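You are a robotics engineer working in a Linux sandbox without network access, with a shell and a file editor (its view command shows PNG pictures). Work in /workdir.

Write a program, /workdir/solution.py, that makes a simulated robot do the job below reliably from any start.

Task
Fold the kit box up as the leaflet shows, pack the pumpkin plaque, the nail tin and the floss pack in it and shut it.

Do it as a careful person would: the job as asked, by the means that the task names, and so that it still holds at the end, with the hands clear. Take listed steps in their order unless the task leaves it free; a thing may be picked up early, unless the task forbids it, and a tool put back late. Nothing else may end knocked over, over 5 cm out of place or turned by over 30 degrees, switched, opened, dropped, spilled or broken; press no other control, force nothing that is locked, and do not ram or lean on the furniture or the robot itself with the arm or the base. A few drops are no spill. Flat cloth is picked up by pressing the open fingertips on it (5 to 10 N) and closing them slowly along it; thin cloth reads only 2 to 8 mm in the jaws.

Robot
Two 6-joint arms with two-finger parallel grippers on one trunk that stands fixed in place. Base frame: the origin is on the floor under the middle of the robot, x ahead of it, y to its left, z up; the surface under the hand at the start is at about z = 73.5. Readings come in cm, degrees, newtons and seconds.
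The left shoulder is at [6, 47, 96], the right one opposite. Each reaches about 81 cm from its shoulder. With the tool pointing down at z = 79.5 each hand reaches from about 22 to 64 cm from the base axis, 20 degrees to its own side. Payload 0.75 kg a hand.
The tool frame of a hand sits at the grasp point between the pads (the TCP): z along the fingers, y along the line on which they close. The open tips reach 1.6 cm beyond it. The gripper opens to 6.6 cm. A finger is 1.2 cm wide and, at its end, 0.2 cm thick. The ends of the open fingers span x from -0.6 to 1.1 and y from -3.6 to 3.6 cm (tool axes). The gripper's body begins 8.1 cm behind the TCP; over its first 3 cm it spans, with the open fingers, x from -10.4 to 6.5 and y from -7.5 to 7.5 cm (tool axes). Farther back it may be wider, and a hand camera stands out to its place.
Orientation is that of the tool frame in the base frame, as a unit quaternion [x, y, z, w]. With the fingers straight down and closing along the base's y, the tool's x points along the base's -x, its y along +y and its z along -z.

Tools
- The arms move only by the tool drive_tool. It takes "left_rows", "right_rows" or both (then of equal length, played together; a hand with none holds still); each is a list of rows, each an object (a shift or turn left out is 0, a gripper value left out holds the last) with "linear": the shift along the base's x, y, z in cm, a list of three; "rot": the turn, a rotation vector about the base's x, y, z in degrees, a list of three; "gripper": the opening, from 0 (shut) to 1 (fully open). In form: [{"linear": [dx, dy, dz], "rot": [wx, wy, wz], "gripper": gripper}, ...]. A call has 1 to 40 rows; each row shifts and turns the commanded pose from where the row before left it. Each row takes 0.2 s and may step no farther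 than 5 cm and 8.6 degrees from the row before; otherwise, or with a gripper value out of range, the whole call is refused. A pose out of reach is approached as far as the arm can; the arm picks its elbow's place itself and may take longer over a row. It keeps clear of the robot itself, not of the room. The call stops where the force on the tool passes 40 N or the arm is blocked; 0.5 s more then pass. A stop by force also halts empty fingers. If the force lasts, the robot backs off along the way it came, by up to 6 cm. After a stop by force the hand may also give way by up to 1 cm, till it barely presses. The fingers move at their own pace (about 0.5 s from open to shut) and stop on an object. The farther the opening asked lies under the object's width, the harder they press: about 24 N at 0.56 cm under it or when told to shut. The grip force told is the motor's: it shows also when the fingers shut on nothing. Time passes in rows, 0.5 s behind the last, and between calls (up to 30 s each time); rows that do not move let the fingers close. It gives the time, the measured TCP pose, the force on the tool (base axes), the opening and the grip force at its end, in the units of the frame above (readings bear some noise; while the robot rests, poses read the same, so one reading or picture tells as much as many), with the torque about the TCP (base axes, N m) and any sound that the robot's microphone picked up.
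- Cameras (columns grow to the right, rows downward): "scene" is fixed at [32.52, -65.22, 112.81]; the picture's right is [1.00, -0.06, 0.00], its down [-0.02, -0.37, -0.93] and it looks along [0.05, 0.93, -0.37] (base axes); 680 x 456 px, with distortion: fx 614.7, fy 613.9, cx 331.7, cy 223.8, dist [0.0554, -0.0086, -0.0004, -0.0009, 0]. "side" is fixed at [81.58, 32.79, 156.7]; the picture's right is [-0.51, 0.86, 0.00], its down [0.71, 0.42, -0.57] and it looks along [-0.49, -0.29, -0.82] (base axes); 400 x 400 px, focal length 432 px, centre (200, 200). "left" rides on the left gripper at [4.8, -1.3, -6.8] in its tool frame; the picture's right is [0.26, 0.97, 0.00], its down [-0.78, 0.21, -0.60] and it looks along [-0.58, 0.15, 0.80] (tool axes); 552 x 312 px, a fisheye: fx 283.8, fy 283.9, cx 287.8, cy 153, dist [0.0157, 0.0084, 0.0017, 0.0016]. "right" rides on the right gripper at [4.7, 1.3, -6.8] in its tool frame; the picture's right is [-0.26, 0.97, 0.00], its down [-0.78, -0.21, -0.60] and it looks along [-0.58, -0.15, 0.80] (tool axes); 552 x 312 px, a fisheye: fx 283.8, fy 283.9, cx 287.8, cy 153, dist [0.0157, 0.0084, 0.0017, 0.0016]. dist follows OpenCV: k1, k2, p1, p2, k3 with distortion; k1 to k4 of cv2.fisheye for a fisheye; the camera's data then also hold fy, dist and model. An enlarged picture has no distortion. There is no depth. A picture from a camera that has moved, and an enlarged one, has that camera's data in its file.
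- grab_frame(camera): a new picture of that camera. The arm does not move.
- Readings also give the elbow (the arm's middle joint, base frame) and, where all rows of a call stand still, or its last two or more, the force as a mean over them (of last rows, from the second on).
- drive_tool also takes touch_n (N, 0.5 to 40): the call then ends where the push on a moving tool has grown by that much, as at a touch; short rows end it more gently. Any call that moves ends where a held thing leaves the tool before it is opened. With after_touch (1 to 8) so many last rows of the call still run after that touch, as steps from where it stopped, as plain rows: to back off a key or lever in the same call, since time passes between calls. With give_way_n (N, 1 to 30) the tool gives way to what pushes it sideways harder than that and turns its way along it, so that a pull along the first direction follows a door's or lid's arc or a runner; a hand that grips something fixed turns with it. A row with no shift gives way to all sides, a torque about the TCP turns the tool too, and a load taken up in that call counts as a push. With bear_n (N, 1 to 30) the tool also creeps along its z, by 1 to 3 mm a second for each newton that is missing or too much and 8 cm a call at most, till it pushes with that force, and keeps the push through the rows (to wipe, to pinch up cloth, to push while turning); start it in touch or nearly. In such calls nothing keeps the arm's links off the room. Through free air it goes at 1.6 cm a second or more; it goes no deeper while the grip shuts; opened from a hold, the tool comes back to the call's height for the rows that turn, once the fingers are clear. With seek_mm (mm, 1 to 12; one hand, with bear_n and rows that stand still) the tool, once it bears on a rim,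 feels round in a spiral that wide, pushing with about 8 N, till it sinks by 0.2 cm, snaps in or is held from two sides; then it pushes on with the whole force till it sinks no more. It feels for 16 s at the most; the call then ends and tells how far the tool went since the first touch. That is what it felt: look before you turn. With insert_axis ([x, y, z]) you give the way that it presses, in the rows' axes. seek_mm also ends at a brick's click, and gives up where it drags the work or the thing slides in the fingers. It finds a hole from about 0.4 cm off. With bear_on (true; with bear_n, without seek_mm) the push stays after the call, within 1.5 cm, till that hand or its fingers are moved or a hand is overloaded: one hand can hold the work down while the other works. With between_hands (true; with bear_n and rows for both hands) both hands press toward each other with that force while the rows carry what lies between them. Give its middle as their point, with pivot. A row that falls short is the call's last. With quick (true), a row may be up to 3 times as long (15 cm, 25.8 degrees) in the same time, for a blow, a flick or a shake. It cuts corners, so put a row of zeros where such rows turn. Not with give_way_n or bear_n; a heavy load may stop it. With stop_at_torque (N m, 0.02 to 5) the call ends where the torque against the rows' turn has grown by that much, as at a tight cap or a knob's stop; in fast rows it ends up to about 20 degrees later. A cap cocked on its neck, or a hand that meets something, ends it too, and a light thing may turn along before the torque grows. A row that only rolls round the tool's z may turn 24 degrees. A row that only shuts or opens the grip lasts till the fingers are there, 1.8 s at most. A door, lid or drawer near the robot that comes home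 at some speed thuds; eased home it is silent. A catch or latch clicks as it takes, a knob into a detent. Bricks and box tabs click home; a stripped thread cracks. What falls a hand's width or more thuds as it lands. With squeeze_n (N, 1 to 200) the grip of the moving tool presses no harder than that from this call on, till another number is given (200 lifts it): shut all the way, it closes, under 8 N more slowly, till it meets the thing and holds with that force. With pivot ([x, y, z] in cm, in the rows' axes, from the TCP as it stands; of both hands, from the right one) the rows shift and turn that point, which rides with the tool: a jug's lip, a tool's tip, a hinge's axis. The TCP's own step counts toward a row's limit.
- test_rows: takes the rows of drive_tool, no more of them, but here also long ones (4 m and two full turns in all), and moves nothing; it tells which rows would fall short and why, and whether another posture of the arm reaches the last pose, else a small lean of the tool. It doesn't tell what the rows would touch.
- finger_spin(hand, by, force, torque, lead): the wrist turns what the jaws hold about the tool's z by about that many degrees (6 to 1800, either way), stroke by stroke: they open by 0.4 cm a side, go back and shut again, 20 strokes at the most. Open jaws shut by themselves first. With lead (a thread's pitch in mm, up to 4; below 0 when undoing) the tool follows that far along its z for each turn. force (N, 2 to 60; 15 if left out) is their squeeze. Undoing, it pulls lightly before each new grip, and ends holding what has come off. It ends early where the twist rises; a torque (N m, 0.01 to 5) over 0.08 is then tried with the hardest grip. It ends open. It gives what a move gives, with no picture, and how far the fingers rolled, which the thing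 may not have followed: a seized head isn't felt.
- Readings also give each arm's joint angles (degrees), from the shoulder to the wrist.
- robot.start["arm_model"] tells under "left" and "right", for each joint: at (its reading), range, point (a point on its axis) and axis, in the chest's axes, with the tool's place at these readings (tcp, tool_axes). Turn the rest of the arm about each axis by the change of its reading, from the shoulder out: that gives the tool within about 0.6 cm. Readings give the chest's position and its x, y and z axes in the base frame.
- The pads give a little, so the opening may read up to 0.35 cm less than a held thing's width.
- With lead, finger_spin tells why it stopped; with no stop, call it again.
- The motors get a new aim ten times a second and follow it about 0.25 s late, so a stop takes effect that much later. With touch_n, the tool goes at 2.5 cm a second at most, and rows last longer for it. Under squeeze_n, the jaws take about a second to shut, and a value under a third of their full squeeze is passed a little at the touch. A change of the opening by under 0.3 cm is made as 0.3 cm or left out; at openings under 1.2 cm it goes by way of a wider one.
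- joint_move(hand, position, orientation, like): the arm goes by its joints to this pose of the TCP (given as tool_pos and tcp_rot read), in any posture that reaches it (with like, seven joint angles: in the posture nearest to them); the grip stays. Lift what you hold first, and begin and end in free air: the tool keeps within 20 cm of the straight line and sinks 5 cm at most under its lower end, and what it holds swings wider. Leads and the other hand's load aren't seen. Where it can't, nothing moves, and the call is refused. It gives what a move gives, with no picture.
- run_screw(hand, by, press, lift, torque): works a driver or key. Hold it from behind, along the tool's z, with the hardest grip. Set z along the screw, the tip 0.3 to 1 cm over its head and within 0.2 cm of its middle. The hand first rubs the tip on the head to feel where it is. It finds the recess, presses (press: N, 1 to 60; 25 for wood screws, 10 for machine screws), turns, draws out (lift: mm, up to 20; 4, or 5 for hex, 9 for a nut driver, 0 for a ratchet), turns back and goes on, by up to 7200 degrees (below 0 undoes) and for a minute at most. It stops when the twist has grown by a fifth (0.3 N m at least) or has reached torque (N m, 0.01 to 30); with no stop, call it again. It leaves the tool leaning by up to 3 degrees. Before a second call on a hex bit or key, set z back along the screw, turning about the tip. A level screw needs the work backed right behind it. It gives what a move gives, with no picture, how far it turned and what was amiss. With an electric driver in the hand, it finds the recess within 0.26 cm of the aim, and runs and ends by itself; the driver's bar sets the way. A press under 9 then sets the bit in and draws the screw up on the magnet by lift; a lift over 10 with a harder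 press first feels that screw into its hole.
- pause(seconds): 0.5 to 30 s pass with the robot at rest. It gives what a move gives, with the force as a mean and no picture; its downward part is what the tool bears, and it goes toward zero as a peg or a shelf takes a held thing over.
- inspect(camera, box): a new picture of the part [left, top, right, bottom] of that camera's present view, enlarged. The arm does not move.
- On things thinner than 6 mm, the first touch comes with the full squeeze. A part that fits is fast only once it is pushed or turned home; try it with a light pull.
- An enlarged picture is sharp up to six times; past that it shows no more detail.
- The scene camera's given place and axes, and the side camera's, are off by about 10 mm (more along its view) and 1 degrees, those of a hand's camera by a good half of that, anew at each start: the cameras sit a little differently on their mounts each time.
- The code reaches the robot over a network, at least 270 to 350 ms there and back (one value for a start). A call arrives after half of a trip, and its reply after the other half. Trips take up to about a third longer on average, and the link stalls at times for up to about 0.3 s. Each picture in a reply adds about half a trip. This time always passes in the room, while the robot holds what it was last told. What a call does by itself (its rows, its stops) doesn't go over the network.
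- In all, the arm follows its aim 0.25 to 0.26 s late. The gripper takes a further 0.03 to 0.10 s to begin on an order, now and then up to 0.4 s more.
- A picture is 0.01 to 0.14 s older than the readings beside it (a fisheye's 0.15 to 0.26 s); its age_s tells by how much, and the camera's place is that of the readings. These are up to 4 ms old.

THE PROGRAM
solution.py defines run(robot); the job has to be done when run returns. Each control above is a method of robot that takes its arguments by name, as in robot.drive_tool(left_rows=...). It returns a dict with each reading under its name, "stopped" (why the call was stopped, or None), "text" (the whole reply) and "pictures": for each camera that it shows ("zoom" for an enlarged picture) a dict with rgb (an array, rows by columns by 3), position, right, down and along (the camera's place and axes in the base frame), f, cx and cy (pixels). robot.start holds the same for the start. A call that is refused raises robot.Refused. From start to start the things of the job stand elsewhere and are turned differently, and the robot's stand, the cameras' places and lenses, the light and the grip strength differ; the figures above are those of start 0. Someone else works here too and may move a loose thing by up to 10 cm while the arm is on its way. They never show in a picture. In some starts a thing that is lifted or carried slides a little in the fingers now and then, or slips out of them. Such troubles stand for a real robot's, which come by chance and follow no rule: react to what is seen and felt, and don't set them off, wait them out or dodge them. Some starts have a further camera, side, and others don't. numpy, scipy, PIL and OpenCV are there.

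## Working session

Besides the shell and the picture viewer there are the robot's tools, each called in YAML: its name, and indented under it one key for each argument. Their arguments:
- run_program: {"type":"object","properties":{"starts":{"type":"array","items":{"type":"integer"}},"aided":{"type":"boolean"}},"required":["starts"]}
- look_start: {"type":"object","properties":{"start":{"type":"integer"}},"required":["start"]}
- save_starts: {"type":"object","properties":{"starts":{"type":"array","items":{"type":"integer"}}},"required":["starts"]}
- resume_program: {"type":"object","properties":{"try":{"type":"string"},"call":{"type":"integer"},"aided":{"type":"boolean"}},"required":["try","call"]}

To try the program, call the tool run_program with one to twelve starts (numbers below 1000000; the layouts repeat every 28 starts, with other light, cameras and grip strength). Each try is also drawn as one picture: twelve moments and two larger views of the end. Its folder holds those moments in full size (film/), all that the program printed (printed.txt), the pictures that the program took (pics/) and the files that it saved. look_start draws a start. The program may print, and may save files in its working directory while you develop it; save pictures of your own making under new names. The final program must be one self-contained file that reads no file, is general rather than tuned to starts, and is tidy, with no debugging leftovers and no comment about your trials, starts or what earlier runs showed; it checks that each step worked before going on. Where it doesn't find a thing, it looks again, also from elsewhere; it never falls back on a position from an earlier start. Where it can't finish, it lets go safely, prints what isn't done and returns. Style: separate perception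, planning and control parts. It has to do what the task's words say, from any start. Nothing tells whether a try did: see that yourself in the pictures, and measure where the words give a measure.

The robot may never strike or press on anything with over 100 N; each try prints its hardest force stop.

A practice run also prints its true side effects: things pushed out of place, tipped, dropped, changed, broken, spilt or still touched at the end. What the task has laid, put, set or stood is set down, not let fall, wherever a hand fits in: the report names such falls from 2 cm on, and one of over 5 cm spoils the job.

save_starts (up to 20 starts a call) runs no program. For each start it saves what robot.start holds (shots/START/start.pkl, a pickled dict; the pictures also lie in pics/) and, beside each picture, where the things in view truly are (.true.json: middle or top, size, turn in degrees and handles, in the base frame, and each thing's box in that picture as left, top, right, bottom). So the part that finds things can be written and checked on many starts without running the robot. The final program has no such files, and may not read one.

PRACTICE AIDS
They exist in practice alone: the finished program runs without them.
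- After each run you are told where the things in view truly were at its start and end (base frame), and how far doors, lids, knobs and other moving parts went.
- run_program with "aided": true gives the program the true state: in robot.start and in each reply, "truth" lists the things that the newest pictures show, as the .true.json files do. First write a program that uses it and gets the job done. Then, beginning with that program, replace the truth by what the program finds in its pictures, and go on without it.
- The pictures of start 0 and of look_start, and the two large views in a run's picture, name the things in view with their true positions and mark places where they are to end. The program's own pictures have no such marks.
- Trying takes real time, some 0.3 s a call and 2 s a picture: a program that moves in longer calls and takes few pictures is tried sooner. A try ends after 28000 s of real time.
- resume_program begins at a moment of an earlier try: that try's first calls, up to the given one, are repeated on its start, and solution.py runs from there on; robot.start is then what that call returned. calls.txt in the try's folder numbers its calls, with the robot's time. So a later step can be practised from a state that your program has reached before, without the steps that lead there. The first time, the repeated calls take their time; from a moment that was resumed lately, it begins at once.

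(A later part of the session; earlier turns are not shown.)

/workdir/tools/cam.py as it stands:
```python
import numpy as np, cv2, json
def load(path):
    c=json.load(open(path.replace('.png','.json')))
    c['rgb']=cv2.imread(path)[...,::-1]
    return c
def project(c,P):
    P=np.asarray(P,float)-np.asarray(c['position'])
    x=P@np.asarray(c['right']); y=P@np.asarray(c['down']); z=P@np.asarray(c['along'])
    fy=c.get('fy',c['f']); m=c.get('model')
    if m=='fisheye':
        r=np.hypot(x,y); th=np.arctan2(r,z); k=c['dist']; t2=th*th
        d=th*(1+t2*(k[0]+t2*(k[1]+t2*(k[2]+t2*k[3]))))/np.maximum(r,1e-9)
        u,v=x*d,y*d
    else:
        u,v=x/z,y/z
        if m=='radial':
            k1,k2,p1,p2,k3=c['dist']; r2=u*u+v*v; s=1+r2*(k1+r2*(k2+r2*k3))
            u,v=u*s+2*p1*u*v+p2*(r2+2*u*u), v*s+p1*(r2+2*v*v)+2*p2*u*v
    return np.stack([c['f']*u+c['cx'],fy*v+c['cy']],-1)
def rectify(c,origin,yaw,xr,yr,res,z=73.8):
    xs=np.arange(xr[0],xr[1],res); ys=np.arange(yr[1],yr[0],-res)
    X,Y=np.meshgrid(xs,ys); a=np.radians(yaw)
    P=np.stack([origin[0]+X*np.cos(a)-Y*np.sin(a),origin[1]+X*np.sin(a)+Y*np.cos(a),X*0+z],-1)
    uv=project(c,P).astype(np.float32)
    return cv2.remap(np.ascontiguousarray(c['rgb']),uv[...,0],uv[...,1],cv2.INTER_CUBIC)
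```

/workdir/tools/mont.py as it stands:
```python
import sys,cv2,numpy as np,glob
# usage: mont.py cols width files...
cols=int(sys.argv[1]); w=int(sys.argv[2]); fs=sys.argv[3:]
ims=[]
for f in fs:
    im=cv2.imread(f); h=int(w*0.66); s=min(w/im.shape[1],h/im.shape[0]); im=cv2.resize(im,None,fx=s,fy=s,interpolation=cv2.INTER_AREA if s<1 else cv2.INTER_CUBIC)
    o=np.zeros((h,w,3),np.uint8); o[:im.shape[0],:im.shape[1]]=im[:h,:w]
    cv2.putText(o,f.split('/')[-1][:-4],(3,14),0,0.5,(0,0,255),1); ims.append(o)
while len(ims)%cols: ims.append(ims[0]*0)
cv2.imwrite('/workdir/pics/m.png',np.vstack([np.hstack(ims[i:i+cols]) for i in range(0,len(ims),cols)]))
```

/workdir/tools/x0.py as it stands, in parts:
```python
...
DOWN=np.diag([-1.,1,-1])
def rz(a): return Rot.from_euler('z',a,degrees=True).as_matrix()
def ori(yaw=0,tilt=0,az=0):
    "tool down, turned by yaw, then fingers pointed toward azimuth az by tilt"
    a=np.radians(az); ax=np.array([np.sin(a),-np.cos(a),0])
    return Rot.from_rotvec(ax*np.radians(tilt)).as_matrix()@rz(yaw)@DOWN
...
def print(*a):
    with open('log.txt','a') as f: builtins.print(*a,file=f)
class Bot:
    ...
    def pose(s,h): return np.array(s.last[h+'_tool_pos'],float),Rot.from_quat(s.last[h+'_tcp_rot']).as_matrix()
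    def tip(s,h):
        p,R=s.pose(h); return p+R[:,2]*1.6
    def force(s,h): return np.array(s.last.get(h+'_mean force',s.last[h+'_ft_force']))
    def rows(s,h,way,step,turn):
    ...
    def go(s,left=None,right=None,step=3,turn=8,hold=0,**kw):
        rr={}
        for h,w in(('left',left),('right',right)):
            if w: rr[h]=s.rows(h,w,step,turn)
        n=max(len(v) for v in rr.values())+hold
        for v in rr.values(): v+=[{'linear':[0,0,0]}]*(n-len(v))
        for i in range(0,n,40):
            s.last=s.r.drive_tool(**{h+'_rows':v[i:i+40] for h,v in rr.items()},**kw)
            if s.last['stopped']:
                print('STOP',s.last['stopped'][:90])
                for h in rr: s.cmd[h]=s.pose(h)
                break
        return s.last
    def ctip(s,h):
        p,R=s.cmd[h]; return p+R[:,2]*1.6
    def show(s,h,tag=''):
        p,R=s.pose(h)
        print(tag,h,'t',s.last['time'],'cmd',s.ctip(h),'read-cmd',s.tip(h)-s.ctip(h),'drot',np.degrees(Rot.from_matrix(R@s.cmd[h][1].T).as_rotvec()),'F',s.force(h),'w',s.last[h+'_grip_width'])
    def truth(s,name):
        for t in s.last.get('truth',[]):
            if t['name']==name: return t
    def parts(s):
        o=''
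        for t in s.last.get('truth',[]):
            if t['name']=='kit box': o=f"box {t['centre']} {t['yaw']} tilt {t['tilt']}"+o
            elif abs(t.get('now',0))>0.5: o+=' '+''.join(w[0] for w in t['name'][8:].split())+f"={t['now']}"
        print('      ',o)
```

```bash
cd /workdir; d=$(ls -d runs/* | tail -1); ls $d; cut -c1-150 $d/log.txt;  python3 tools/mont.py 3 560 $(ls $d/pics/*.png | tail -n +5 | head -9)
```

```text
calls.txt
film
film.png
log.txt
pics
printed.txt
solution.py
STOP stopped in row 10 (right hand): the force on the tool changed by as much as was asked; the
 right t 7.7 cmd [46.8   5.45 73.25] read-cmd [0. 0. 0.] drot [0. 0. 0.] F [1.1 0.9 2.8] w 0.0
 right t 9.2 cmd [46.8   5.45 72.65] read-cmd [0.06 0.05 0.63] drot [-0.09  0.34  0.18] F [0.9  0.5  2.83] w 0.0
       box [43.7, 11.4, 73.6] -8.0 tilt 0
 left t 11.2 cmd [33.12 15.8  76.89] read-cmd [-0.04 -0.05  3.18] drot [ 0.84 -0.69 -0.11] F [-0.3  0.1  0.9] w 6.59
 left t 13.2 cmd [33.12 15.8  72.89] read-cmd [0.07 0.18 5.63] drot [ 1.4   0.18 -0.5 ] F [-1.5  1.4  1. ] w 6.59
z0 3.631244534592824
 left t 15.0 cmd [33.12 15.8  78.58] read-cmd [-0.15  0.45  4.57] drot [ 2.32  0.77 -0.72] F [-0.3  0.2 -1.6] w 6.59
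STOP stopped in row 8 (left hand): the force on the tool changed by as much as was asked; the c
 left t 17.4 cmd [34.38 15.73 84.06] read-cmd [0. 0. 0.] drot [0. 0. 0.] F [ 0.1 -0.1 -0.9] w 6.59
       box [43.7, 11.4, 73.7] -8.0 tilt 0
at [-12.74   3.1    9.16]
 left t 19.4 cmd [34.47 15.61 78.73] read-cmd [ 0.05 -0.11  0.38] drot [-0.21 -0.28  0.24] F [0.1 0.3 1.1] w 6.59
       box [43.7, 11.4, 73.7] -8.0 tilt 0
 left t 20.6 cmd [34.57 15.6  78.93] read-cmd [-0.15 -0.17  0.1 ] drot [-0.13  0.05 -0.  ] F [ 0.6 -1.6  0.7] w 6.59
       box [43.7, 11.4, 73.7] -8.0 tilt 0
 left t 21.9 cmd [34.76 15.57 79.23] read-cmd [-0.37  0.05 -0.25] drot [ 0.25  0.5  -0.1 ] F [-1.1  0.4 -1. ] w 6.59
       box [43.7, 11.4, 73.7] -8.0 tilt 0
 left t 23.1 cmd [35.16 15.52 79.53] read-cmd [-0.57  0.22 -0.46] drot [ 0.6   0.65 -0.1 ] F [-0.9  1.3 -0.5] w 6.59
       box [43.7, 11.4, 73.7] -8.0 tilt 0
 left t 24.4 cmd [35.56 15.46 80.03] read-cmd [-0.56  0.35 -0.77] drot [ 0.87  0.89 -0.13] F [-1.2  1.6 -1.2] w 6.59
       box [43.7, 11.4, 73.7] -8.0 tilt 0
45 left t 27.1 cmd [36.6  15.31 81.35] read-cmd [-0.58  0.39 -1.04] drot [ 1.14  1.12 -0.15] F [-0.8  0.5 -2.9] w 6.59
       box [43.7, 11.4, 73.7] -8.0 tilt 0
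       box [43.7, 11.4, 73.7] -8.0 tilt 0
       box [43.7, 11.4, 73.7] -8.0 tilt 0
70 left t 36.8 cmd [38.05 15.11 82.28] read-cmd [-0.6   0.32 -0.9 ] drot [ 0.95  0.96 -0.11] F [-1.2  0.3 -2.3] w 6.59
       box [43.7, 11.4, 73.7] -8.0 tilt 0
       box [43.7, 11.4, 73.7] -8.0 tilt 0
       box [43.7, 11.4, 73.7] -8.0 tilt 0
90 left t 48.1 cmd [39.4  14.92 82.53] read-cmd [-0.53  0.16 -0.15] drot [ 0.17  0.42 -0.11] F [-1.6  1.8 -0.1] w 6.59
       box [43.7, 11.4, 73.7] -8.0 tilt 0
       box [43.7, 11.4, 73.7] -8.0 tilt 0
       box [43.7, 11.4, 73.7] -8.0 tilt 0
110 left t 59.8 cmd [40.76 14.73 82.28] read-cmd [-0.53  0.06 -0.12] drot [ 0.17  0.42 -0.11] F [-3.2  2.9  1.1] w 6.59
       box [43.7, 11.4, 73.7] -8.0 tilt 0
       box [43.7, 11.4, 73.7] -8.0 tilt 0
       box [43.7, 11.4, 73.7] -8.0 tilt 0
130 left t 71.5 cmd [41.95 14.56 81.59] read-cmd [-0.61  0.22 -0.11] drot [0.48 0.58 0.04] F [-2.1  1.1  1.3] w 6.59
       box [43.7, 11.4, 73.7] -8.0 tilt 0
       box [43.7, 11.4, 73.7] -8.0 tilt 0
       box [43.7, 11.4, 73.7] -8.0 tilt 0
150 left t 83.5 cmd [42.83 14.44 80.53] read-cmd [-0.72  0.25 -0.14] drot [0.47 0.75 0.12] F [-2.3  2.5  0.9] w 6.59
       box [43.7, 11.4, 73.7] -8.0 tilt 0
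       box [43.7, 11.4, 73.7] -8.0 tilt 0
       box [43.7, 11.4, 73.7] -8.0 tilt 0
```

```bash
cd /workdir; cat > tools/e.py <<'E'
def run(robot):
    b=Bot(robot)
    t=b.truth('kit box'); yaw=t['yaw']; c=np.r_[t['centre'][:2],73.5]
    B=lambda x,y,z:c+rz(yaw)@np.array([x,y,z])
    def test(h,way):
        keep=dict(b.cmd); rows=b.rows(h,way,100,100); b.cmd=keep
        return robot.test_rows(**{h+'_rows':rows})['text']
    Rr=ori(yaw+90,30,60)
    b.go(left=[(B(-8,10,18),ori(yaw+90),1)],right=[(B(4,-25,25),ori(),0)])
    for tilt in (0,10,25):
        Rl=ori(yaw+90,tilt,yaw); off=Rl[:,1]*3.3
        for x in (-14,-18,-22):
            print(tilt,x,test('left',[(B(x,3,8)-off,Rl),(B(x,3,0)-off,Rl)]))
    b.go(right=[(B(4,-5,15),Rr,0),(B(4,-5,2),Rr,0)])
    for tilt in (0,10,25):
        Rl=ori(yaw+90,tilt,yaw); off=Rl[:,1]*3.3
        for y in (3,6):
            print(tilt,y,test('left',[(B(-14,y,8)-off,Rl),(B(-14,y,0)-off,Rl)]))
    b.go(left=[(B(-14,3,8)-off,Rl),(B(-14,3,2)-off,Rl)]); b.show('left'); print(b.last['text'])
    robot.grab_frame(camera='side'); robot.grab_frame(camera='scene')
E
cat tools/x0.py tools/e.py > solution.py
```

```text
(no output)
```

run_program:
  starts: [0]
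  aided: true

```text
start 0: the program ran to its end; ended at 15 s after 20 calls; force stops 0; side effects: none; picture: runs/008_start0/film.png
truly, at the start (base frame, cm): kit box middle [43.6, 11.3, 73.6], turned -8.0 degrees; pumpkin plaque middle [51.8, -13.0, 74.3], turned 15.0 degrees; kit box inside top [43.7, 11.5, 73.8], turned -8.0 degrees; nail tin middle [25.9, -10.8, 74.3], turned -17.0 degrees; floss pack middle [38.0, -11.8, 74.3], turned -117.0 degrees; string pin middle [38.8, -18.6, 75.9], turned -90.0 degrees; string pin middle [34.8, -18.6, 75.9], turned -90.0 degrees; string pin middle [42.8, -18.6, 75.9], turned -90.0 degrees; string pin middle [38.8, -23.4, 75.9], turned -90.0 degrees; string pin middle [30.8, -18.6, 75.9], turned -90.0 degrees; string pin middle [34.8, -23.4, 75.9], turned -90.0 degrees; string pin middle [42.8, -23.4, 75.9], turned -90.0 degrees; string pin middle [30.8, -23.4, 75.9], turned -90.0 degrees; string pin middle [26.8, -18.6, 75.9], turned -90.0 degrees; pin holder middle [34.8, -21.0, 74.5], turned -90.0 degrees; string pin middle [26.8, -23.4, 75.9], turned -90.0 degrees
truly, at the end (base frame, cm): kit box middle [43.6, 11.3, 73.6], turned -8.0 degrees; pumpkin plaque middle [51.8, -13.0, 74.3], turned 15.0 degrees; kit box inside top [43.7, 11.5, 73.8], turned -8.0 degrees; nail tin middle [25.9, -10.8, 74.3], turned -17.0 degrees; floss pack middle [38.0, -11.8, 74.3], turned -117.0 degrees; kit box front wall middle [42.3, 1.1, 73.6], turned to -0.0 degrees (shut 90.0, open 0.0); kit box left side middle [33.4, 12.7, 73.6], turned to -0.0 degrees (shut 90.0, open 0.0); kit box right front ear middle [52.5, -0.2, 73.6], turned to -0.0 degrees (shut 90.0, open 0.0); kit box wall top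 middle [41.9, -1.9, 73.6], turned to -0.0 degrees (shut 90.0, open 0.0); kit box right side middle [53.9, 9.9, 73.6], turned to -0.0 degrees (shut 90.0, open 0.0); kit box left back ear middle [34.8, 22.8, 73.6], turned to 0.0 degrees (shut 90.0, open 0.0); kit box inner wall middle [41.5, -4.8, 73.6], turned to -0.0 degrees (shut 90.0, open 0.0); kit box left front ear middle [32.1, 2.5, 73.6], turned to -0.0 degrees (shut 90.0, open 0.0); kit box back wall middle [45.0, 21.5, 73.6], turned to -0.0 degrees (shut 90.0, open 0.0); kit box right back ear middle [55.2, 20.1, 73.6], turned to 0.0 degrees (shut 90.0, open 0.0); kit box left lid wing middle [37.2, 32.8, 73.6], turned to 0.0 degrees (shut 90.0, open 0.0)
truly, parts that move: kit box left back ear turns from 90 (shut) to 0 (open) degrees: 0 at the start, 0 to 0 on the way, 0 at the end; kit box back wall turns from 90 (shut) to 0 (open) degrees: -0 at the start, -0 to -0 on the way, -0 at the end; kit box left side turns from 90 (shut) to 0 (open) degrees: -0 at the start, -0 to -0 on the way, -0 at the end; kit box left lid wing turns from 90 (shut) to 0 (open) degrees: 0 at the start, 0 to 0 on the way, 0 at the end; kit box lid turns from 90 (shut) to 0 (open) degrees: 0 at the start, 0 to 0 on the way, 0 at the end; kit box right back ear turns from 90 (shut) to 0 (open) degrees: 0 at the start, 0 to 0 on the way, 0 at the end; kit box front wall turns from 90 (shut) to 0 (open) degrees: -0 at the start, -0 to -0 on the way, -0 at the end; kit box right front ear turns from 90 (shut) to 0 (open) degrees: -0 at the start, -0 to -0 on the way, -0 at the end
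```

```bash
cd /workdir; d=$(ls -d runs/* | tail -1); cut -c1-250 $d/log.txt;  python3 tools/mont.py 2 700 $(ls $d/pics/*.png | tail -n 2)
```

```text
0 -14 every row is in reach
0 -18 every row is in reach
0 -22 left hand would fall short: row 2 (row 2: the arm would meet the robot's body; short by 0.5 cm and 0.0 degrees; no clear posture reaches the last pose from here; it does with the tool turned by [-15.0, 2.0, 0.0] degrees about the base axes)
10 -14 every row is in reach
10 -18 every row is in reach
10 -22 left hand would fall short: row 2 (row 2: the arm would meet the robot's body; short by 1.6 cm and 0.0 degrees; no clear posture reaches the last pose from here; it does with the tool turned by [-9.0, 12.0, -2.0] degrees about the base axes)
25 -14 left hand would fall short: row 2 (row 2: joint 6 at its end (1 is at the shoulder); short by 4.2 cm and 1.0 degrees; another posture of the arm reaches the last pose)
25 -18 left hand would fall short: row 2 (row 2: joint 6 at its end (1 is at the shoulder); short by 8.0 cm and 0.0 degrees; no clear posture reaches the last pose from here; it does with the tool turned by [-13.0, 2.0, -7.0] degrees about the base a
25 -22 left hand would fall short: row 1, 2 (row 1: joint 6 at its end (1 is at the shoulder); short by 1.4 cm and 2.0 degrees; no clear posture reaches the last pose from here; it does with the tool turned by [4.0, 30.0, 0.0] degrees about the base 
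0 3 every row is in reach
0 6 every row is in reach
10 3 every row is in reach
10 6 every row is in reach
25 3 left hand would fall short: row 2 (row 2: joint 6 at its end (1 is at the shoulder); short by 4.2 cm and 1.0 degrees; another posture of the arm reaches the last pose)
25 6 left hand would fall short: row 2 (row 2: joint 6 at its end (1 is at the shoulder); short by 4.2 cm and 1.0 degrees; another posture of the arm reaches the last pose)
 left t 14.1 cmd [33.12 15.8  76.89] read-cmd [-0.    0.07  2.71] drot [ 0.8  -0.03  0.28] F [0.  0.5 1.1] w 6.59
time: 14.1
left_tool_pos: [32.44, 15.94, 81.06]
left_tcp_rot: [-0.641, 0.736, -0.158, 0.147]
left_ft_force: [0.0, 0.5, 1.1]
left_ft_torque: [0.08, -0.02, 0.05]
left_grip_width: 6.59
left_grip_force: 0.1
left_joint angles: [59.1, 20.1, 0.0, 120.0, -41.2, 30.9, 175.3]
left_elbow: [14.2, 33.4, 122.1]
left hand out of reach, approached as far as the arm can: row 6 (row 6: joint 6 at its end (1 is at the shoulder); short by 2.1 cm and 1.0 degrees)
right_tool_pos: [46.47, 4.76, 76.88]
right_tcp_rot: [-0.633, 0.731, 0.093, 0.238]
right_ft_force: [-1.0, -0.6, 1.3]
right_ft_torque: [-0.04, 0.06, 0.02]
right_grip_width: 0.0
right_grip_force: 18.3
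right_joint angles: [50.2, 58.5, 0.0, 55.8, 9.7, 37.1, -38.0]
right_elbow: [24.41, -25.01, 106.59]
left joints allow a turn about the tool's z of: [350.0, 0.0]
chest position: [-0.0, 0.01, 96.01]
chest axes: [[1.0, 0.0, 0.0], [0.0, 1.0, 0.0], [0.0, 0.0, 1.0]]
```

```bash
cd /workdir; cat >> tools/x0.py <<'E'
def ry(a): return Rot.from_euler('y',a,degrees=True).as_matrix()
def ik(h,tip,R):
    s=1 if h=='right' else -1
    w=np.asarray(tip,float)-R[:,2]*21.6-[6,-47*s,96]
    az=np.degrees(np.arctan2(w[1],w[0])); r=np.hypot(w[0],w[1]); d=np.linalg.norm(w)
    if d>60.55: return None
    a=np.degrees(np.arccos((30.59**2+d*d-900)/(2*30.59*d))); b=np.degrees(np.arccos((900+d*d-30.59**2)/(60*d)))
    e=np.degrees(np.arctan2(r,w[2])); q2=e-a-11.23; fore=e+b
    M=(rz(az)@ry(fore)).T@R
    q6=np.degrees(np.arccos(M[2,2])); q5=np.degrees(np.arctan2(M[1,2],M[0,2])); q7=np.degrees(np.arctan2(M[2,1],-M[2,0]))
    return np.array([s*az,q2,fore-q2,s*q5,q6,s*q7])
E
python3 - <<'E'
s=open('/workdir/tools/x0.py').read()
s=s.replace("""            if s.last['stopped']:""","""            for k in s.last:
                if 'out of reach' in k: print('!!',k[:20],s.last[k][:150])
            if s.last['stopped']:""")
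open('/workdir/tools/x0.py','w').write(s)
exec(s)
R=Rot.from_quat([-0.641, 0.736, -0.158, 0.147]).as_matrix(); builtins.print(ik('left',np.array([32.44, 15.94, 81.06])+1.6*R[:,2],R))
R=Rot.from_quat([-0.633, 0.731, 0.093, 0.238]).as_matrix(); builtins.print(ik('right',np.array([46.47, 4.76, 76.88])+1.6*R[:,2],R))
E
cat > tools/e.py <<'E'
def run(robot):
    b=Bot(robot)
    t=b.truth('kit box'); yaw=t['yaw']; c=np.r_[t['centre'][:2],73.5]
    B=lambda x,y,z:c+rz(yaw)@np.array([x,y,z])
    Rr=ori(yaw+90,30,60)
    b.go(left=[(B(-8,10,18),ori(yaw+90),1)],right=[(B(4,-5,15),Rr,0)])
    b.go(right=[(B(4,-5,2),Rr,0)])
    b.go(right=[(B(4,-5,-2),Rr)],step=0.3,touch_n=3); b.show('right')
    b.go(right=[(b.ctip('right')-[0,0,1.2],Rr)],hold=2); b.show('right'); b.parts()
    Rl=ori(yaw+90,12,yaw)
    off=Rl[:,1]*3.3   # tool y points to -x of the box: outer finger = +y
    W=lambda x,z,y=3:(B(x,y,z)-off,Rl)
    b.go(left=[W(-14,8),W(-14,2)]); b.show('left')
    b.go(left=[W(-14,-2)],step=0.3,touch_n=2); b.show('left')
    z0=(b.tip('left')+off)[2]-73.5; print('z0',z0)
    robot.grab_frame(camera='left')
    b.go(left=[W(-14,z0+0.05)]); b.show('left')
    b.go(left=[W(-12,z0+0.05)],step=0.2,touch_n=3); b.show('left'); b.parts()
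    p=rz(-yaw)@(b.tip('left')+off-c); print('at',p)
    robot.grab_frame(camera='left')
    for dx,dz in((0.1,0.2),(0.2,0.4),(0.4,0.7),(0.8,1.0),(1.2,1.5)):
        b.go(left=[W(p[0]+dx,z0+dz)],hold=1); b.show('left'); b.parts()
    robot.grab_frame(camera='left')
    A=lambda a,r=4.0:W(-7.65-r*np.cos(np.radians(a)),z0+r*np.sin(np.radians(a)))
    prev=20
    for a in(45,70,90,110,130,150):
        b.go(left=[A(x) for x in np.arange(prev,a+1,5)],hold=1); b.show('left',a); b.parts()
        robot.grab_frame(camera='left')
        prev=max(10,a-70)
        b.go(left=[A(x) for x in np.arange(a,prev-1,-10)],hold=1); b.parts()
        b.last=robot.pause(seconds=3); b.parts()
E
cat tools/x0.py tools/e.py > solution.py
```

```text
[ 59.11  20.   119.95 -40.86  31.02 175.04]
[ 50.18  58.41  55.95   9.87  36.99 -37.98]
```

run_program:
  starts: [0]
  aided: true

```text
start 0: the program ran to its end; ended at 91 s after 40 calls; force stops 0; side effects: kit is still touched; picture: runs/009_start0/film.png
truly, at the start (base frame, cm): kit box middle [43.6, 11.3, 73.6], turned -8.0 degrees; pumpkin plaque middle [51.8, -13.0, 74.3], turned 15.0 degrees; kit box inside top [43.7, 11.5, 73.8], turned -8.0 degrees; nail tin middle [25.9, -10.8, 74.3], turned -17.0 degrees; floss pack middle [38.0, -11.8, 74.3], turned -117.0 degrees; string pin middle [38.8, -18.6, 75.9], turned -90.0 degrees; string pin middle [34.8, -18.6, 75.9], turned -90.0 degrees; string pin middle [42.8, -18.6, 75.9], turned -90.0 degrees; string pin middle [38.8, -23.4, 75.9], turned -90.0 degrees; string pin middle [30.8, -18.6, 75.9], turned -90.0 degrees; string pin middle [34.8, -23.4, 75.9], turned -90.0 degrees; string pin middle [42.8, -23.4, 75.9], turned -90.0 degrees; string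 pin middle [30.8, -23.4, 75.9], turned -90.0 degrees; string pin middle [26.8, -18.6, 75.9], turned -90.0 degrees; pin holder middle [34.8, -21.0, 74.5], turned -90.0 degrees; string pin middle [26.8, -23.4, 75.9], turned -90.0 degrees
truly, at the end (base frame, cm): kit box middle [43.7, 11.4, 73.6], turned -8.0 degrees; pumpkin plaque middle [51.8, -13.0, 74.3], turned 15.0 degrees; kit box inside top [43.7, 11.6, 73.8], turned -8.0 degrees; nail tin middle [25.9, -10.8, 74.3], turned -17.0 degrees; floss pack middle [38.0, -11.8, 74.3], turned -117.0 degrees; kit box front wall middle [42.4, 1.1, 73.6], turned to 0.0 degrees (shut 90.0, open 0.0); kit box left side middle [33.5, 12.7, 73.6], turned to -0.0 degrees (shut 90.0, open 0.0); kit box right front ear middle [52.6, -0.1, 73.6], turned to 0.0 degrees (shut 90.0, open 0.0); kit box wall top middle [42.0, -1.8, 73.6], turned to -0.0 degrees (shut 90.0, open 0.0); kit box right side middle [53.9, 10.0, 73.6], turned to -0.0 degrees (shut 90.0, open 0.0); kit box left back ear middle [34.8, 22.9, 73.6], turned to -0.0 degrees (shut 90.0, open 0.0); kit box inner wall middle [41.6, -4.7, 73.6], turned to 0.0 degrees (shut 90.0, open 0.0); kit box back wall middle [45.1, 21.6, 73.6], turned to -0.0 degrees (shut 90.0, open 0.0); kit box left front ear middle [32.2, 2.6, 73.6], turned to 0.0 degrees (shut 90.0, open 0.0); kit box right back ear middle [55.3, 20.2, 73.6], turned to -0.0 degrees (shut 90.0, open 0.0); kit box left lid wing middle [37.2, 32.9, 73.6], turned to 0.0 degrees (shut 90.0, open 0.0)
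truly, parts that move: kit box front wall turns from 90 (shut) to 0 (open) degrees: -0 at the start, -0 to -0 on the way, 0 at the end; kit box wall top turns from 90 (shut) to 0 (open) degrees: -0 at the start, -0 to -0 on the way, -0 at the end; kit box right front ear turns from 90 (shut) to 0 (open) degrees: -0 at the start, -0 to -0 on the way, 0 at the end; kit box right side turns from 90 (shut) to 0 (open) degrees: -0 at the start, -0 to -0 on the way, -0 at the end; kit box inner wall turns from 90 (shut) to 0 (open) degrees: -0 at the start, -0 to -0 on the way, 0 at the end; kit box left back ear turns from 90 (shut) to 0 (open) degrees: 0 at the start, 0 to 0 on the way, -0 at the end; kit box back wall turns from 90 (shut) to 0 (open) degrees: -0 at the start, -0 to -0 on the way, -0 at the end; kit box left front ear turns from 90 (shut) to 0 (open) degrees: -0 at the start, -0 to -0 on the way, 0 at the end
```

```bash
cd /workdir; d=$(ls -d runs/* | tail -1); cut -c1-150 $d/log.txt;  python3 tools/mont.py 3 560 $(ls $d/pics/*.png | tail -n +5 | head -9)
```

```text
STOP stopped in row 10 (right hand): the force on the tool changed by as much as was asked; the
 right t 7.7 cmd [46.8   5.45 73.25] read-cmd [0. 0. 0.] drot [0. 0. 0.] F [1.1 0.9 2.8] w 0.0
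 right t 9.2 cmd [46.8   5.45 72.05] read-cmd [0.06 0.04 1.21] drot [-0.08  0.5   0.22] F [-2.76 -3.96  5.14] w 0.0
       box [43.7, 11.4, 73.6] -8.0 tilt 0
 left t 11.2 cmd [33.35 15.77 76.19] read-cmd [0.03 0.04 1.18] drot [ 0.44 -1.05  0.06] F [ 0.5 -0.5  1. ] w 6.59
STOP stopped in row 12 (left hand): the force on the tool changed by as much as was asked; the 
 left t 14.5 cmd [33.44 15.78 74.3 ] read-cmd [0. 0. 0.] drot [0. 0. 0.] F [ 1.4 -1.6  6. ] w 6.55
z0 0.11539311586092538
 left t 16.3 cmd [33.35 15.77 74.35] read-cmd [-0.08  0.08 -0.08] drot [0.13 0.11 0.59] F [ 1.4 -1.   1.6] w 6.53
STOP stopped in row 6 (left hand): the force on the tool changed by as much as was asked; the c
 left t 18.3 cmd [33.64 15.95 74.46] read-cmd [0. 0. 0.] drot [0. 0. 0.] F [ 0.  -0.8  0. ] w 6.59
       box [43.7, 11.4, 73.6] -8.0 tilt 0
at [-13.73   3.21   0.28]
 left t 20.0 cmd [33.71 15.72 74.5 ] read-cmd [ 0.06 -0.05  0.02] drot [-0.08 -0.29 -0.  ] F [ 0.2 -1.1  0.1] w 6.59
       box [43.7, 11.4, 73.6] -8.0 tilt 0
 left t 21.2 cmd [33.81 15.71 74.7 ] read-cmd [-0.03 -0.03 -0.17] drot [-0.08 -0.29 -0.  ] F [ 2.1 -0.8 -0.8] w 6.59
       box [43.7, 11.4, 73.6] -8.0 tilt 0
 left t 22.4 cmd [34.01 15.68 75.  ] read-cmd [-0.36  0.13 -0.5 ] drot [ 0.35 -0.07 -0.04] F [-1.   0.3 -1.6] w 6.59
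       box [43.7, 11.4, 73.6] -8.0 tilt 0
 left t 23.7 cmd [34.41 15.62 75.3 ] read-cmd [-0.48  0.23 -0.63] drot [ 0.64  0.15 -0.33] F [-1.3  1.  -1.6] w 6.59
       box [43.7, 11.4, 73.6] -8.0 tilt 0
 left t 25.0 cmd [34.8  15.57 75.8 ] read-cmd [-0.5   0.42 -0.93] drot [ 0.88  0.39 -0.06] F [-0.4  0.7 -1.8] w 6.59
       box [43.7, 11.4, 73.6] -8.0 tilt 0
45 left t 27.7 cmd [36.84 15.28 77.13] read-cmd [-0.51  0.23 -0.86] drot [ 0.72  0.39 -0.17] F [-0.9  0.7 -1. ] w 6.59
       box [43.7, 11.4, 73.6] -8.0 tilt 0
       box [43.7, 11.4, 73.6] -8.0 tilt 0
       box [43.7, 11.4, 73.6] -8.0 tilt 0
70 left t 37.5 cmd [38.28 15.08 78.06] read-cmd [-0.49  0.26 -0.96] drot [ 0.72  0.39 -0.17] F [-0.2  0.8 -2.3] w 6.59
       box [43.7, 11.4, 73.6] -8.0 tilt 0
       box [43.7, 11.4, 73.6] -8.0 tilt 0
       box [43.7, 11.4, 73.6] -8.0 tilt 0
90 left t 48.8 cmd [39.64 14.89 78.3 ] read-cmd [-0.42 -0.09 -0.06] drot [-0.2  -0.28 -0.34] F [-3.   3.  -0.1] w 6.59
       box [43.7, 11.4, 73.6] -8.0 tilt 0
       box [43.7, 11.4, 73.6] -8.0 tilt 0
       box [43.7, 11.4, 73.6] -8.0 tilt 0
110 left t 60.6 cmd [40.99 14.7  78.06] read-cmd [-0.39 -0.05 -0.12] drot [-0.22 -0.28 -0.18] F [-2.5  3.2  0.3] w 6.59
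       box [43.7, 11.4, 73.6] -8.0 tilt 0
       box [43.7, 11.4, 73.6] -8.0 tilt 0
       box [43.7, 11.4, 73.6] -8.0 tilt 0
130 left t 72.4 cmd [42.18 14.53 77.37] read-cmd [-0.45 -0.04 -0.07] drot [ 0.04 -0.21 -0.23] F [-2.7  2.7  1.3] w 6.59
       box [43.7, 11.4, 73.6] -8.0 tilt 0
       box [43.7, 11.4, 73.6] -8.0 tilt 0
       box [43.7, 11.4, 73.6] -8.0 tilt 0
150 left t 84.3 cmd [43.07 14.4  76.3 ] read-cmd [-0.51  0.06 -0.13] drot [ 0.21 -0.06 -0.21] F [-1.9  2.6  2.1] w 6.59
       box [43.7, 11.4, 73.6] -8.0 tilt 0
       box [43.7, 11.4, 73.6] -8.0 tilt 0
       box [43.7, 11.4, 73.6] -8.0 tilt 0
```

```bash
cd /workdir; d=$(ls -d runs/* | tail -1); python3 tools/mont.py 3 560 $(ls $d/pics/*.png | tail -n +5 | head -3)
```

```text
(no output)
```

View /workdir/pics/m.png

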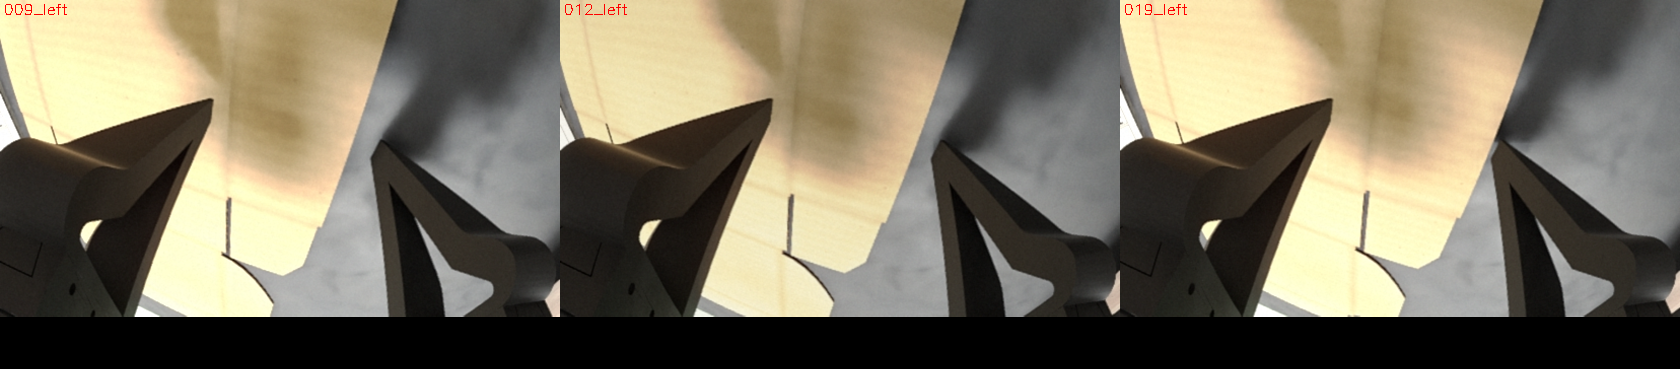

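```bash
cd /workdir; cat >> tools/x0.py <<'E'
def fk(h,q):
    s=1 if h=='right' else -1
    A=rz(s*q[0]); up=np.array([0,0,1.])
    R=A@ry(q[1]+q[2])@rz(s*q[3])@ry(q[4])@rz(s*q[5])
    return np.array([6,-47*s,96])+A@(ry(q[1]+11.23)@up*30.59+ry(q[1]+q[2])@up*30)+R[:,2]*21.6,R
E
cat > tools/e.py <<'E'
def run(robot):
    b=Bot(robot); D=[]
    def rec(tag):
        D.append((tag,{h:(b.ctip(h),b.cmd[h][1]) for h in b.cmd},{k:v for k,v in b.last.items() if k not in('pictures','truth','text')}))
    rec('start')
    for P in (({'left':([36,18,84],ori(-60,15,-30)),'right':([36,-8,84],ori(70,25,60))}),({'left':([26,24,80],ori(0)),'right':([44,-2,82],ori(60,30,60))})):
        b.go(**{h:[(*P[h],0)] for h in P}); rec('go')
        q0={h:ik(h,*P[h]) for h in P}
        for a in np.r_[np.arange(0,2.01,0.2),np.arange(1.8,-2.01,-0.2),np.arange(-1.8,0.81,0.2)]:
            b.go(**{h:[fk(h,q0[h]+a*np.array([1,-1,1,1,1,1]))] for h in P}); rec('sweep')
        b.last=robot.pause(seconds=5); rec('pause')
    b.go(left=[([26,24,75],ori(0))]); rec('c')
    for z in np.arange(74.8,70,-0.15):
        b.go(left=[([26,24,z],ori(0))]); rec('c')
        if b.force('left')[2]>15: break
    b.last=robot.pause(seconds=5); rec('cp')
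    for z in np.arange(z,76,0.15):
        b.go(left=[([26,24,z],ori(0))]); rec('c')
    pickle.dump(D,open('d.pkl','wb'))
E
cat tools/x0.py tools/e.py > solution.py
```

```text
(no output)
```

run_program:
  starts: [0]

```text
start 0: the program ran to its end; ended at 163 s after 136 calls; force stops 0; side effects: none; picture: runs/010_start0/film.png
truly, at the start (base frame, cm): kit box middle [43.6, 11.3, 73.6], turned -8.0 degrees; pumpkin plaque middle [51.8, -13.0, 74.3], turned 15.0 degrees; kit box inside top [43.7, 11.5, 73.8], turned -8.0 degrees; nail tin middle [25.9, -10.8, 74.3], turned -17.0 degrees; floss pack middle [38.0, -11.8, 74.3], turned -117.0 degrees; string pin middle [38.8, -18.6, 75.9], turned -90.0 degrees; string pin middle [34.8, -18.6, 75.9], turned -90.0 degrees; string pin middle [42.8, -18.6, 75.9], turned -90.0 degrees; string pin middle [38.8, -23.4, 75.9], turned -90.0 degrees; string pin middle [30.8, -18.6, 75.9], turned -90.0 degrees; string pin middle [34.8, -23.4, 75.9], turned -90.0 degrees; string pin middle [42.8, -23.4, 75.9], turned -90.0 degrees; string pin middle [30.8, -23.4, 75.9], turned -90.0 degrees; string pin middle [26.8, -18.6, 75.9], turned -90.0 degrees; pin holder middle [34.8, -21.0, 74.5], turned -90.0 degrees; string pin middle [26.8, -23.4, 75.9], turned -90.0 degrees
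truly, at the end (base frame, cm): kit box middle [43.6, 11.3, 73.6], turned -8.0 degrees; pumpkin plaque middle [51.8, -13.0, 74.3], turned 15.0 degrees; kit box inside top [43.7, 11.5, 73.8], turned -8.0 degrees; nail tin middle [25.9, -10.8, 74.3], turned -17.0 degrees; floss pack middle [38.0, -11.8, 74.3], turned -117.0 degrees; kit box wall top middle [41.9, -1.9, 73.6], turned to -0.0 degrees (shut 90.0, open 0.0); kit box inner wall middle [41.5, -4.8, 73.6], turned to -0.0 degrees (shut 90.0, open 0.0); kit box left back ear middle [34.8, 22.8, 73.6], turned to 0.0 degrees (shut 90.0, open 0.0); kit box front wall middle [42.3, 1.1, 73.6], turned to -0.0 degrees (shut 90.0, open 0.0); kit box left side middle [33.4, 12.7, 73.6], turned to -0.0 degrees (shut 90.0, open 0.0); kit box right front ear middle [52.5, -0.2, 73.6], turned to -0.0 degrees (shut 90.0, open 0.0); kit box left front ear middle [32.1, 2.5, 73.6], turned to -0.0 degrees (shut 90.0, open 0.0); kit box left lid wing middle [37.2, 32.8, 73.6], turned to 0.0 degrees (shut 90.0, open 0.0); string pin middle [42.8, -18.6, 75.9], turned -90.0 degrees; string pin middle [38.8, -18.6, 75.9], turned -90.0 degrees; string pin middle [34.8, -18.6, 75.9], turned -90.0 degrees
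truly, parts that move: kit box left back ear turns from 90 (shut) to 0 (open) degrees: 0 at the start, 0 to 0 on the way, 0 at the end; kit box left side turns from 90 (shut) to 0 (open) degrees: -0 at the start, -0 to -0 on the way, -0 at the end; kit box inner wall turns from 90 (shut) to 0 (open) degrees: -0 at the start, -0 to -0 on the way, -0 at the end; kit box wall top turns from 90 (shut) to 0 (open) degrees: -0 at the start, -0 to -0 on the way, -0 at the end; kit box back wall turns from 90 (shut) to 0 (open) degrees: -0 at the start, -0 to -0 on the way, -0 at the end; kit box front wall turns from 90 (shut) to 0 (open) degrees: -0 at the start, -0 to -0 on the way, -0 at the end; kit box left front ear turns from 90 (shut) to 0 (open) degrees: -0 at the start, -0 to -0 on the way, -0 at the end; kit box right front ear turns from 90 (shut) to 0 (open) degrees: -0 at the start, -0 to -0 on the way, -0 at the end
```

```bash
cd /workdir; d=$(ls -d runs/* | tail -1); cat $d/log.txt; python3 - <<E
exec(open('tools/x0.py').read()); print=builtins.print
D=pickle.load(open('$d/d.pkl','rb'))
for i,(tag,c,r) in enumerate(D):
    if tag=='sweep' and (i%3 or i>48): continue
    if tag=='c' and i%2: continue
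    o=f'{i} {tag} '
    for h in (('left','right') if tag[0]!='c' else ('left',)):
        q=np.delete(np.array(r[h+'_joint angles']),2); qc=ik(h,*c[h])
        o+=' '.join(f'{v:5.1f}' for v in q-qc)+' F '+' '.join(f'{v:4.1f}' for v in r[h+'_ft_force'])+' | '
        if tag[0]=='c': o+=f"{c[h][0][2]:.2f} {r[h+'_tool_pos']} {r[h+'_ft_torque']}"
    print(o)
E
```

```text
0 start   0.0  -0.0   0.0   0.1   0.1  -0.0 F  0.3  0.4  0.1 |   0.0   0.1  -0.1   0.0   0.1  -0.1 F  0.3 -0.2  0.4 | 
1 go  -0.3  -1.0  -0.1   1.6   0.8  -1.6 F  0.1 -2.0  1.0 |  -0.7  -0.5  -0.3   1.6   1.2  -1.6 F -0.1 -0.1  1.4 | 
3 sweep  -0.5  -0.8   0.1   1.9   0.5  -2.1 F  0.9 -0.6  1.1 |  -0.5  -0.2  -0.4   1.4   0.8  -1.5 F -0.1  0.4  0.8 | 
6 sweep  -0.7  -0.2   0.2   1.6   0.0  -1.9 F  1.1 -1.3 -0.5 |  -0.6   0.3  -0.1   1.9   0.9  -2.0 F  1.4  2.2  0.5 | 
9 sweep  -0.9   0.4  -0.0   1.8   0.0  -2.2 F  1.6 -2.3 -1.6 |  -0.6   0.9  -0.3   1.8   0.8  -2.1 F  2.6  2.9 -1.9 | 
12 sweep  -0.7   0.6  -0.1   1.5   0.4  -1.7 F  2.1 -2.3 -1.4 |  -0.6   1.2  -0.3   1.8   0.7  -1.9 F  1.4  2.2 -1.5 | 
15 sweep  -0.5   0.0   0.5   1.8   0.6  -1.8 F  0.9 -0.2 -0.8 |  -0.3   0.6   0.2   2.3   1.1  -2.1 F -0.1  0.7 -0.9 | 
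18 sweep  -0.5  -0.6   0.5   1.7   1.0  -2.0 F -1.6  0.8  0.5 |  -0.3  -0.0   0.4   2.1   1.1  -1.8 F -2.3 -0.9 -0.6 | 
21 sweep  -0.5  -0.8   0.7   2.2   0.9  -2.4 F -2.5  2.3  0.7 |  -0.4  -0.5   0.6   2.7   1.1  -2.6 F -3.1 -3.3  0.2 | 
24 sweep  -0.2  -0.8   0.7   1.8   0.7  -1.7 F -0.8  2.2  0.1 |  -0.2  -0.4   0.4   2.5   1.3  -2.2 F -1.4 -1.8  0.8 | 
27 sweep  -0.4  -0.8   0.6   2.1   0.8  -2.1 F -2.7  3.0  0.4 |  -0.2  -0.5   0.5   1.9   1.2  -2.1 F -2.4 -1.8  0.6 | 
30 sweep  -0.4  -0.8   0.7   2.3   1.0  -2.2 F -2.1  1.8  0.0 |  -0.5  -0.5   0.5   2.9   1.2  -2.8 F -0.9 -1.8  1.5 | 
33 sweep  -0.6  -0.5   0.4   2.0   0.7  -2.2 F -0.7 -0.3 -0.2 |  -0.4  -0.3   0.4   2.2   0.8  -2.3 F -1.6 -1.5 -0.4 | 
36 sweep  -0.6   0.1  -0.2   1.7   0.5  -2.3 F  2.2 -2.1 -0.9 |  -0.5   0.3  -0.2   2.3   0.4  -2.6 F  2.0  2.2 -0.6 | 
39 sweep  -0.8   0.4  -0.0   1.9   0.0  -2.5 F  2.9 -2.3 -1.9 |  -0.7   0.9  -0.1   2.3   0.6  -2.9 F  2.2  2.6 -0.4 | 
42 sweep  -0.6   0.6  -0.2   1.7   0.5  -2.2 F  2.6 -3.0 -1.0 |  -0.7   1.0  -0.1   2.2   0.5  -2.2 F  2.9  3.2 -1.6 | 
45 sweep  -0.6   0.4  -0.1   1.4   0.4  -1.8 F  2.4 -2.2 -1.9 |  -0.7   1.0  -0.1   2.3   0.3  -2.7 F  2.4  3.2 -1.6 | 
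47 pause  -0.8   0.5  -0.2   1.7   0.6  -2.0 F  2.1 -1.5 -1.3 |  -0.6   1.1  -0.3   1.9   0.7  -2.4 F  2.6  3.3 -2.4 | 
48 go   0.0  -0.5   0.4  -0.2   0.3  -0.5 F  2.6 -2.8 -1.0 |  -0.2  -0.3   0.9   1.8   0.4  -1.9 F -3.5 -3.5  0.7 | 
94 pause   0.0  -0.5   0.3  -0.6  -0.2   0.1 F  2.0 -2.0 -1.3 |  -0.6   1.5  -0.1   1.7   0.6  -1.9 F  4.4  4.2 -1.6 | 
96 c   0.0  -1.6   0.5   0.1   0.3  -0.3 F  0.1 -0.7  2.0 | 74.80 [25.97, 23.96, 77.1] [0.07, 0.09, 0.03]
98 c   0.0  -1.6   0.7   0.1   0.3  -0.3 F -0.8  0.1  1.4 | 74.50 [25.94, 24.01, 76.82] [0.07, 0.08, -0.03]
100 c   0.0  -1.5   0.7   0.1   0.1  -0.3 F  0.2 -0.8  1.7 | 74.20 [25.94, 24.0, 76.47] [0.1, 0.04, -0.03]
102 c   0.0  -1.6   0.7   0.1   0.2  -0.3 F  1.0 -1.2  0.9 | 73.90 [25.95, 24.0, 76.18] [0.06, 0.04, -0.02]
104 c   0.0  -1.6   0.7   0.1   0.2  -0.3 F -0.8 -0.1  1.7 | 73.60 [25.93, 24.03, 75.88] [0.08, 0.04, 0.0]
106 c   0.0  -1.5   0.7   0.1   0.0  -0.3 F  0.8 -0.1  1.6 | 73.30 [25.96, 24.03, 75.53] [0.08, 0.07, -0.03]
108 c   0.0  -1.6   0.7   0.1   0.1  -0.3 F  0.3 -1.5  1.3 | 73.00 [25.94, 24.03, 75.26] [0.1, 0.03, -0.01]
110 c   0.0  -2.0   0.8   0.1   0.5  -0.4 F -1.0  1.9 10.8 | 72.70 [25.94, 24.02, 75.2] [0.16, 0.15, -0.05]
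112 cp   0.0  -2.3   0.8   0.1   0.7  -0.5 F -4.1  5.1 22.4 | 72.55 [25.95, 24.02, 75.19] [0.18, 0.28, -0.04]
114 c   0.0  -2.0   0.8   0.1   0.4  -0.5 F -3.9  4.4 23.0 | 72.70 [25.95, 24.02, 75.19] [0.1, 0.26, -0.06]
116 c   0.0  -1.4   0.7   0.1  -0.0  -0.5 F -1.8  1.7 13.6 | 73.00 [25.94, 24.02, 75.19] [-0.06, 0.11, -0.03]
118 c   0.0  -0.8   0.7   0.2  -0.6  -0.5 F  1.3 -2.7  1.8 | 73.30 [25.93, 24.02, 75.2] [-0.1, -0.02, -0.01]
120 c   0.0  -0.2   0.7   0.2  -0.3  -0.5 F  1.9 -1.2 -3.1 | 73.60 [25.77, 24.23, 75.22] [-0.09, -0.07, 0.0]
122 c   0.0  -0.3   0.7   0.2  -0.4  -0.5 F  0.8 -1.7 -3.4 | 73.90 [25.76, 24.24, 75.48] [-0.06, -0.04, 0.01]
124 c   0.0  -0.3   0.7   0.2  -0.4  -0.5 F  2.3 -2.2 -2.8 | 74.20 [25.78, 24.19, 75.81] [-0.07, -0.05, 0.04]
126 c   0.0  -0.3   0.7   0.2  -0.3  -0.5 F  1.6 -2.1 -2.9 | 74.50 [25.77, 24.21, 76.11] [-0.04, -0.05, 0.03]
128 c   0.0  -0.4   0.7   0.2  -0.3  -0.6 F  1.8 -2.4 -2.4 | 74.80 [25.76, 24.2, 76.39] [-0.12, -0.08, 0.01]
130 c   0.0  -0.2   0.7   0.2  -0.5  -0.6 F  1.0 -1.4 -2.5 | 75.10 [25.75, 24.19, 76.68] [-0.07, -0.04, 0.02]
132 c   0.0  -0.3   0.7   0.3  -0.4  -0.6 F  2.1 -2.4 -2.6 | 75.40 [25.75, 24.21, 76.96] [-0.09, -0.05, -0.01]
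134 c   0.0  -0.3   0.7   0.3  -0.4  -0.6 F  1.4 -2.6 -2.3 | 75.70 [25.74, 24.21, 77.31] [-0.11, -0.1, 0.02]
136 c   0.0  -0.4   0.8   0.3  -0.3  -0.6 F  2.0 -1.5 -2.4 | 76.00 [25.72, 24.22, 77.64] [-0.07, -0.04, -0.01]cat: runs/010_start0/log.txt: No such file or directory
```

```bash
cd /workdir
cat > tools/e.py <<'E'
def run(robot):
    b=Bot(robot); D=[]; rng=np.random.default_rng(int(robot.start['left_tool_pos'][0]*100))
    t=b.truth('kit box'); c=np.r_[t['centre'][:2],73.5]
    def rec(tag):
        D.append((tag,{h:(b.ctip(h),b.cmd[h][1]) for h in b.cmd},{k:v for k,v in b.last.items() if k not in('pictures','truth','text')}))
    rec('start')
    for h in b.cmd:
        p=b.pose(h)[0]+[0,0,1]
        b.last=robot.joint_move(hand=h,position=p.tolist(),orientation=[0,1,0,0]); b.cmd[h]=(p,DOWN); rec('jm')
    park={'left':([32,45,100],ori()),'right':([32,-35,100],ori())}
    for h,o in(('left','right'),('right','left')):
        b.go(**{o:[park[o]]})
        n=0
        while n<12:
            tip=np.array([rng.uniform(30,42),c[1]+rng.uniform(-8,12) if h=='left' else c[1]+rng.uniform(-18,-2),rng.uniform(82,92)])
            R=ori(rng.uniform(-120,60) if h=='left' else rng.uniform(30,120),rng.uniform(0,30),rng.uniform(-120,60) if h=='left' else rng.uniform(30,110))
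            q=ik(h,tip,R)
            if q is None or q[2]<30 or q[4]<20 or abs(q[5])>160 or q[1]>65: continue
            n+=1
            b.go(**{h:[(tip,R)]}); rec(h)
            for k in range(2):
                sg=rng.choice([-1,1],6) if k==0 else -sg
                b.go(**{h:[fk(h,q-2.5*sg),fk(h,q)]},hold=1); rec(h+'s'); D[-1][2]['sg']=sg
                if k==1 or n%3==0:
                    pic=robot.grab_frame(camera=h)['pictures'][h]; D[-1][2]['pic']=pic
    pickle.dump((t,D),open('d.pkl','wb'))
E
cat tools/x0.py tools/e.py > solution.py
```

```text
(no output)
```

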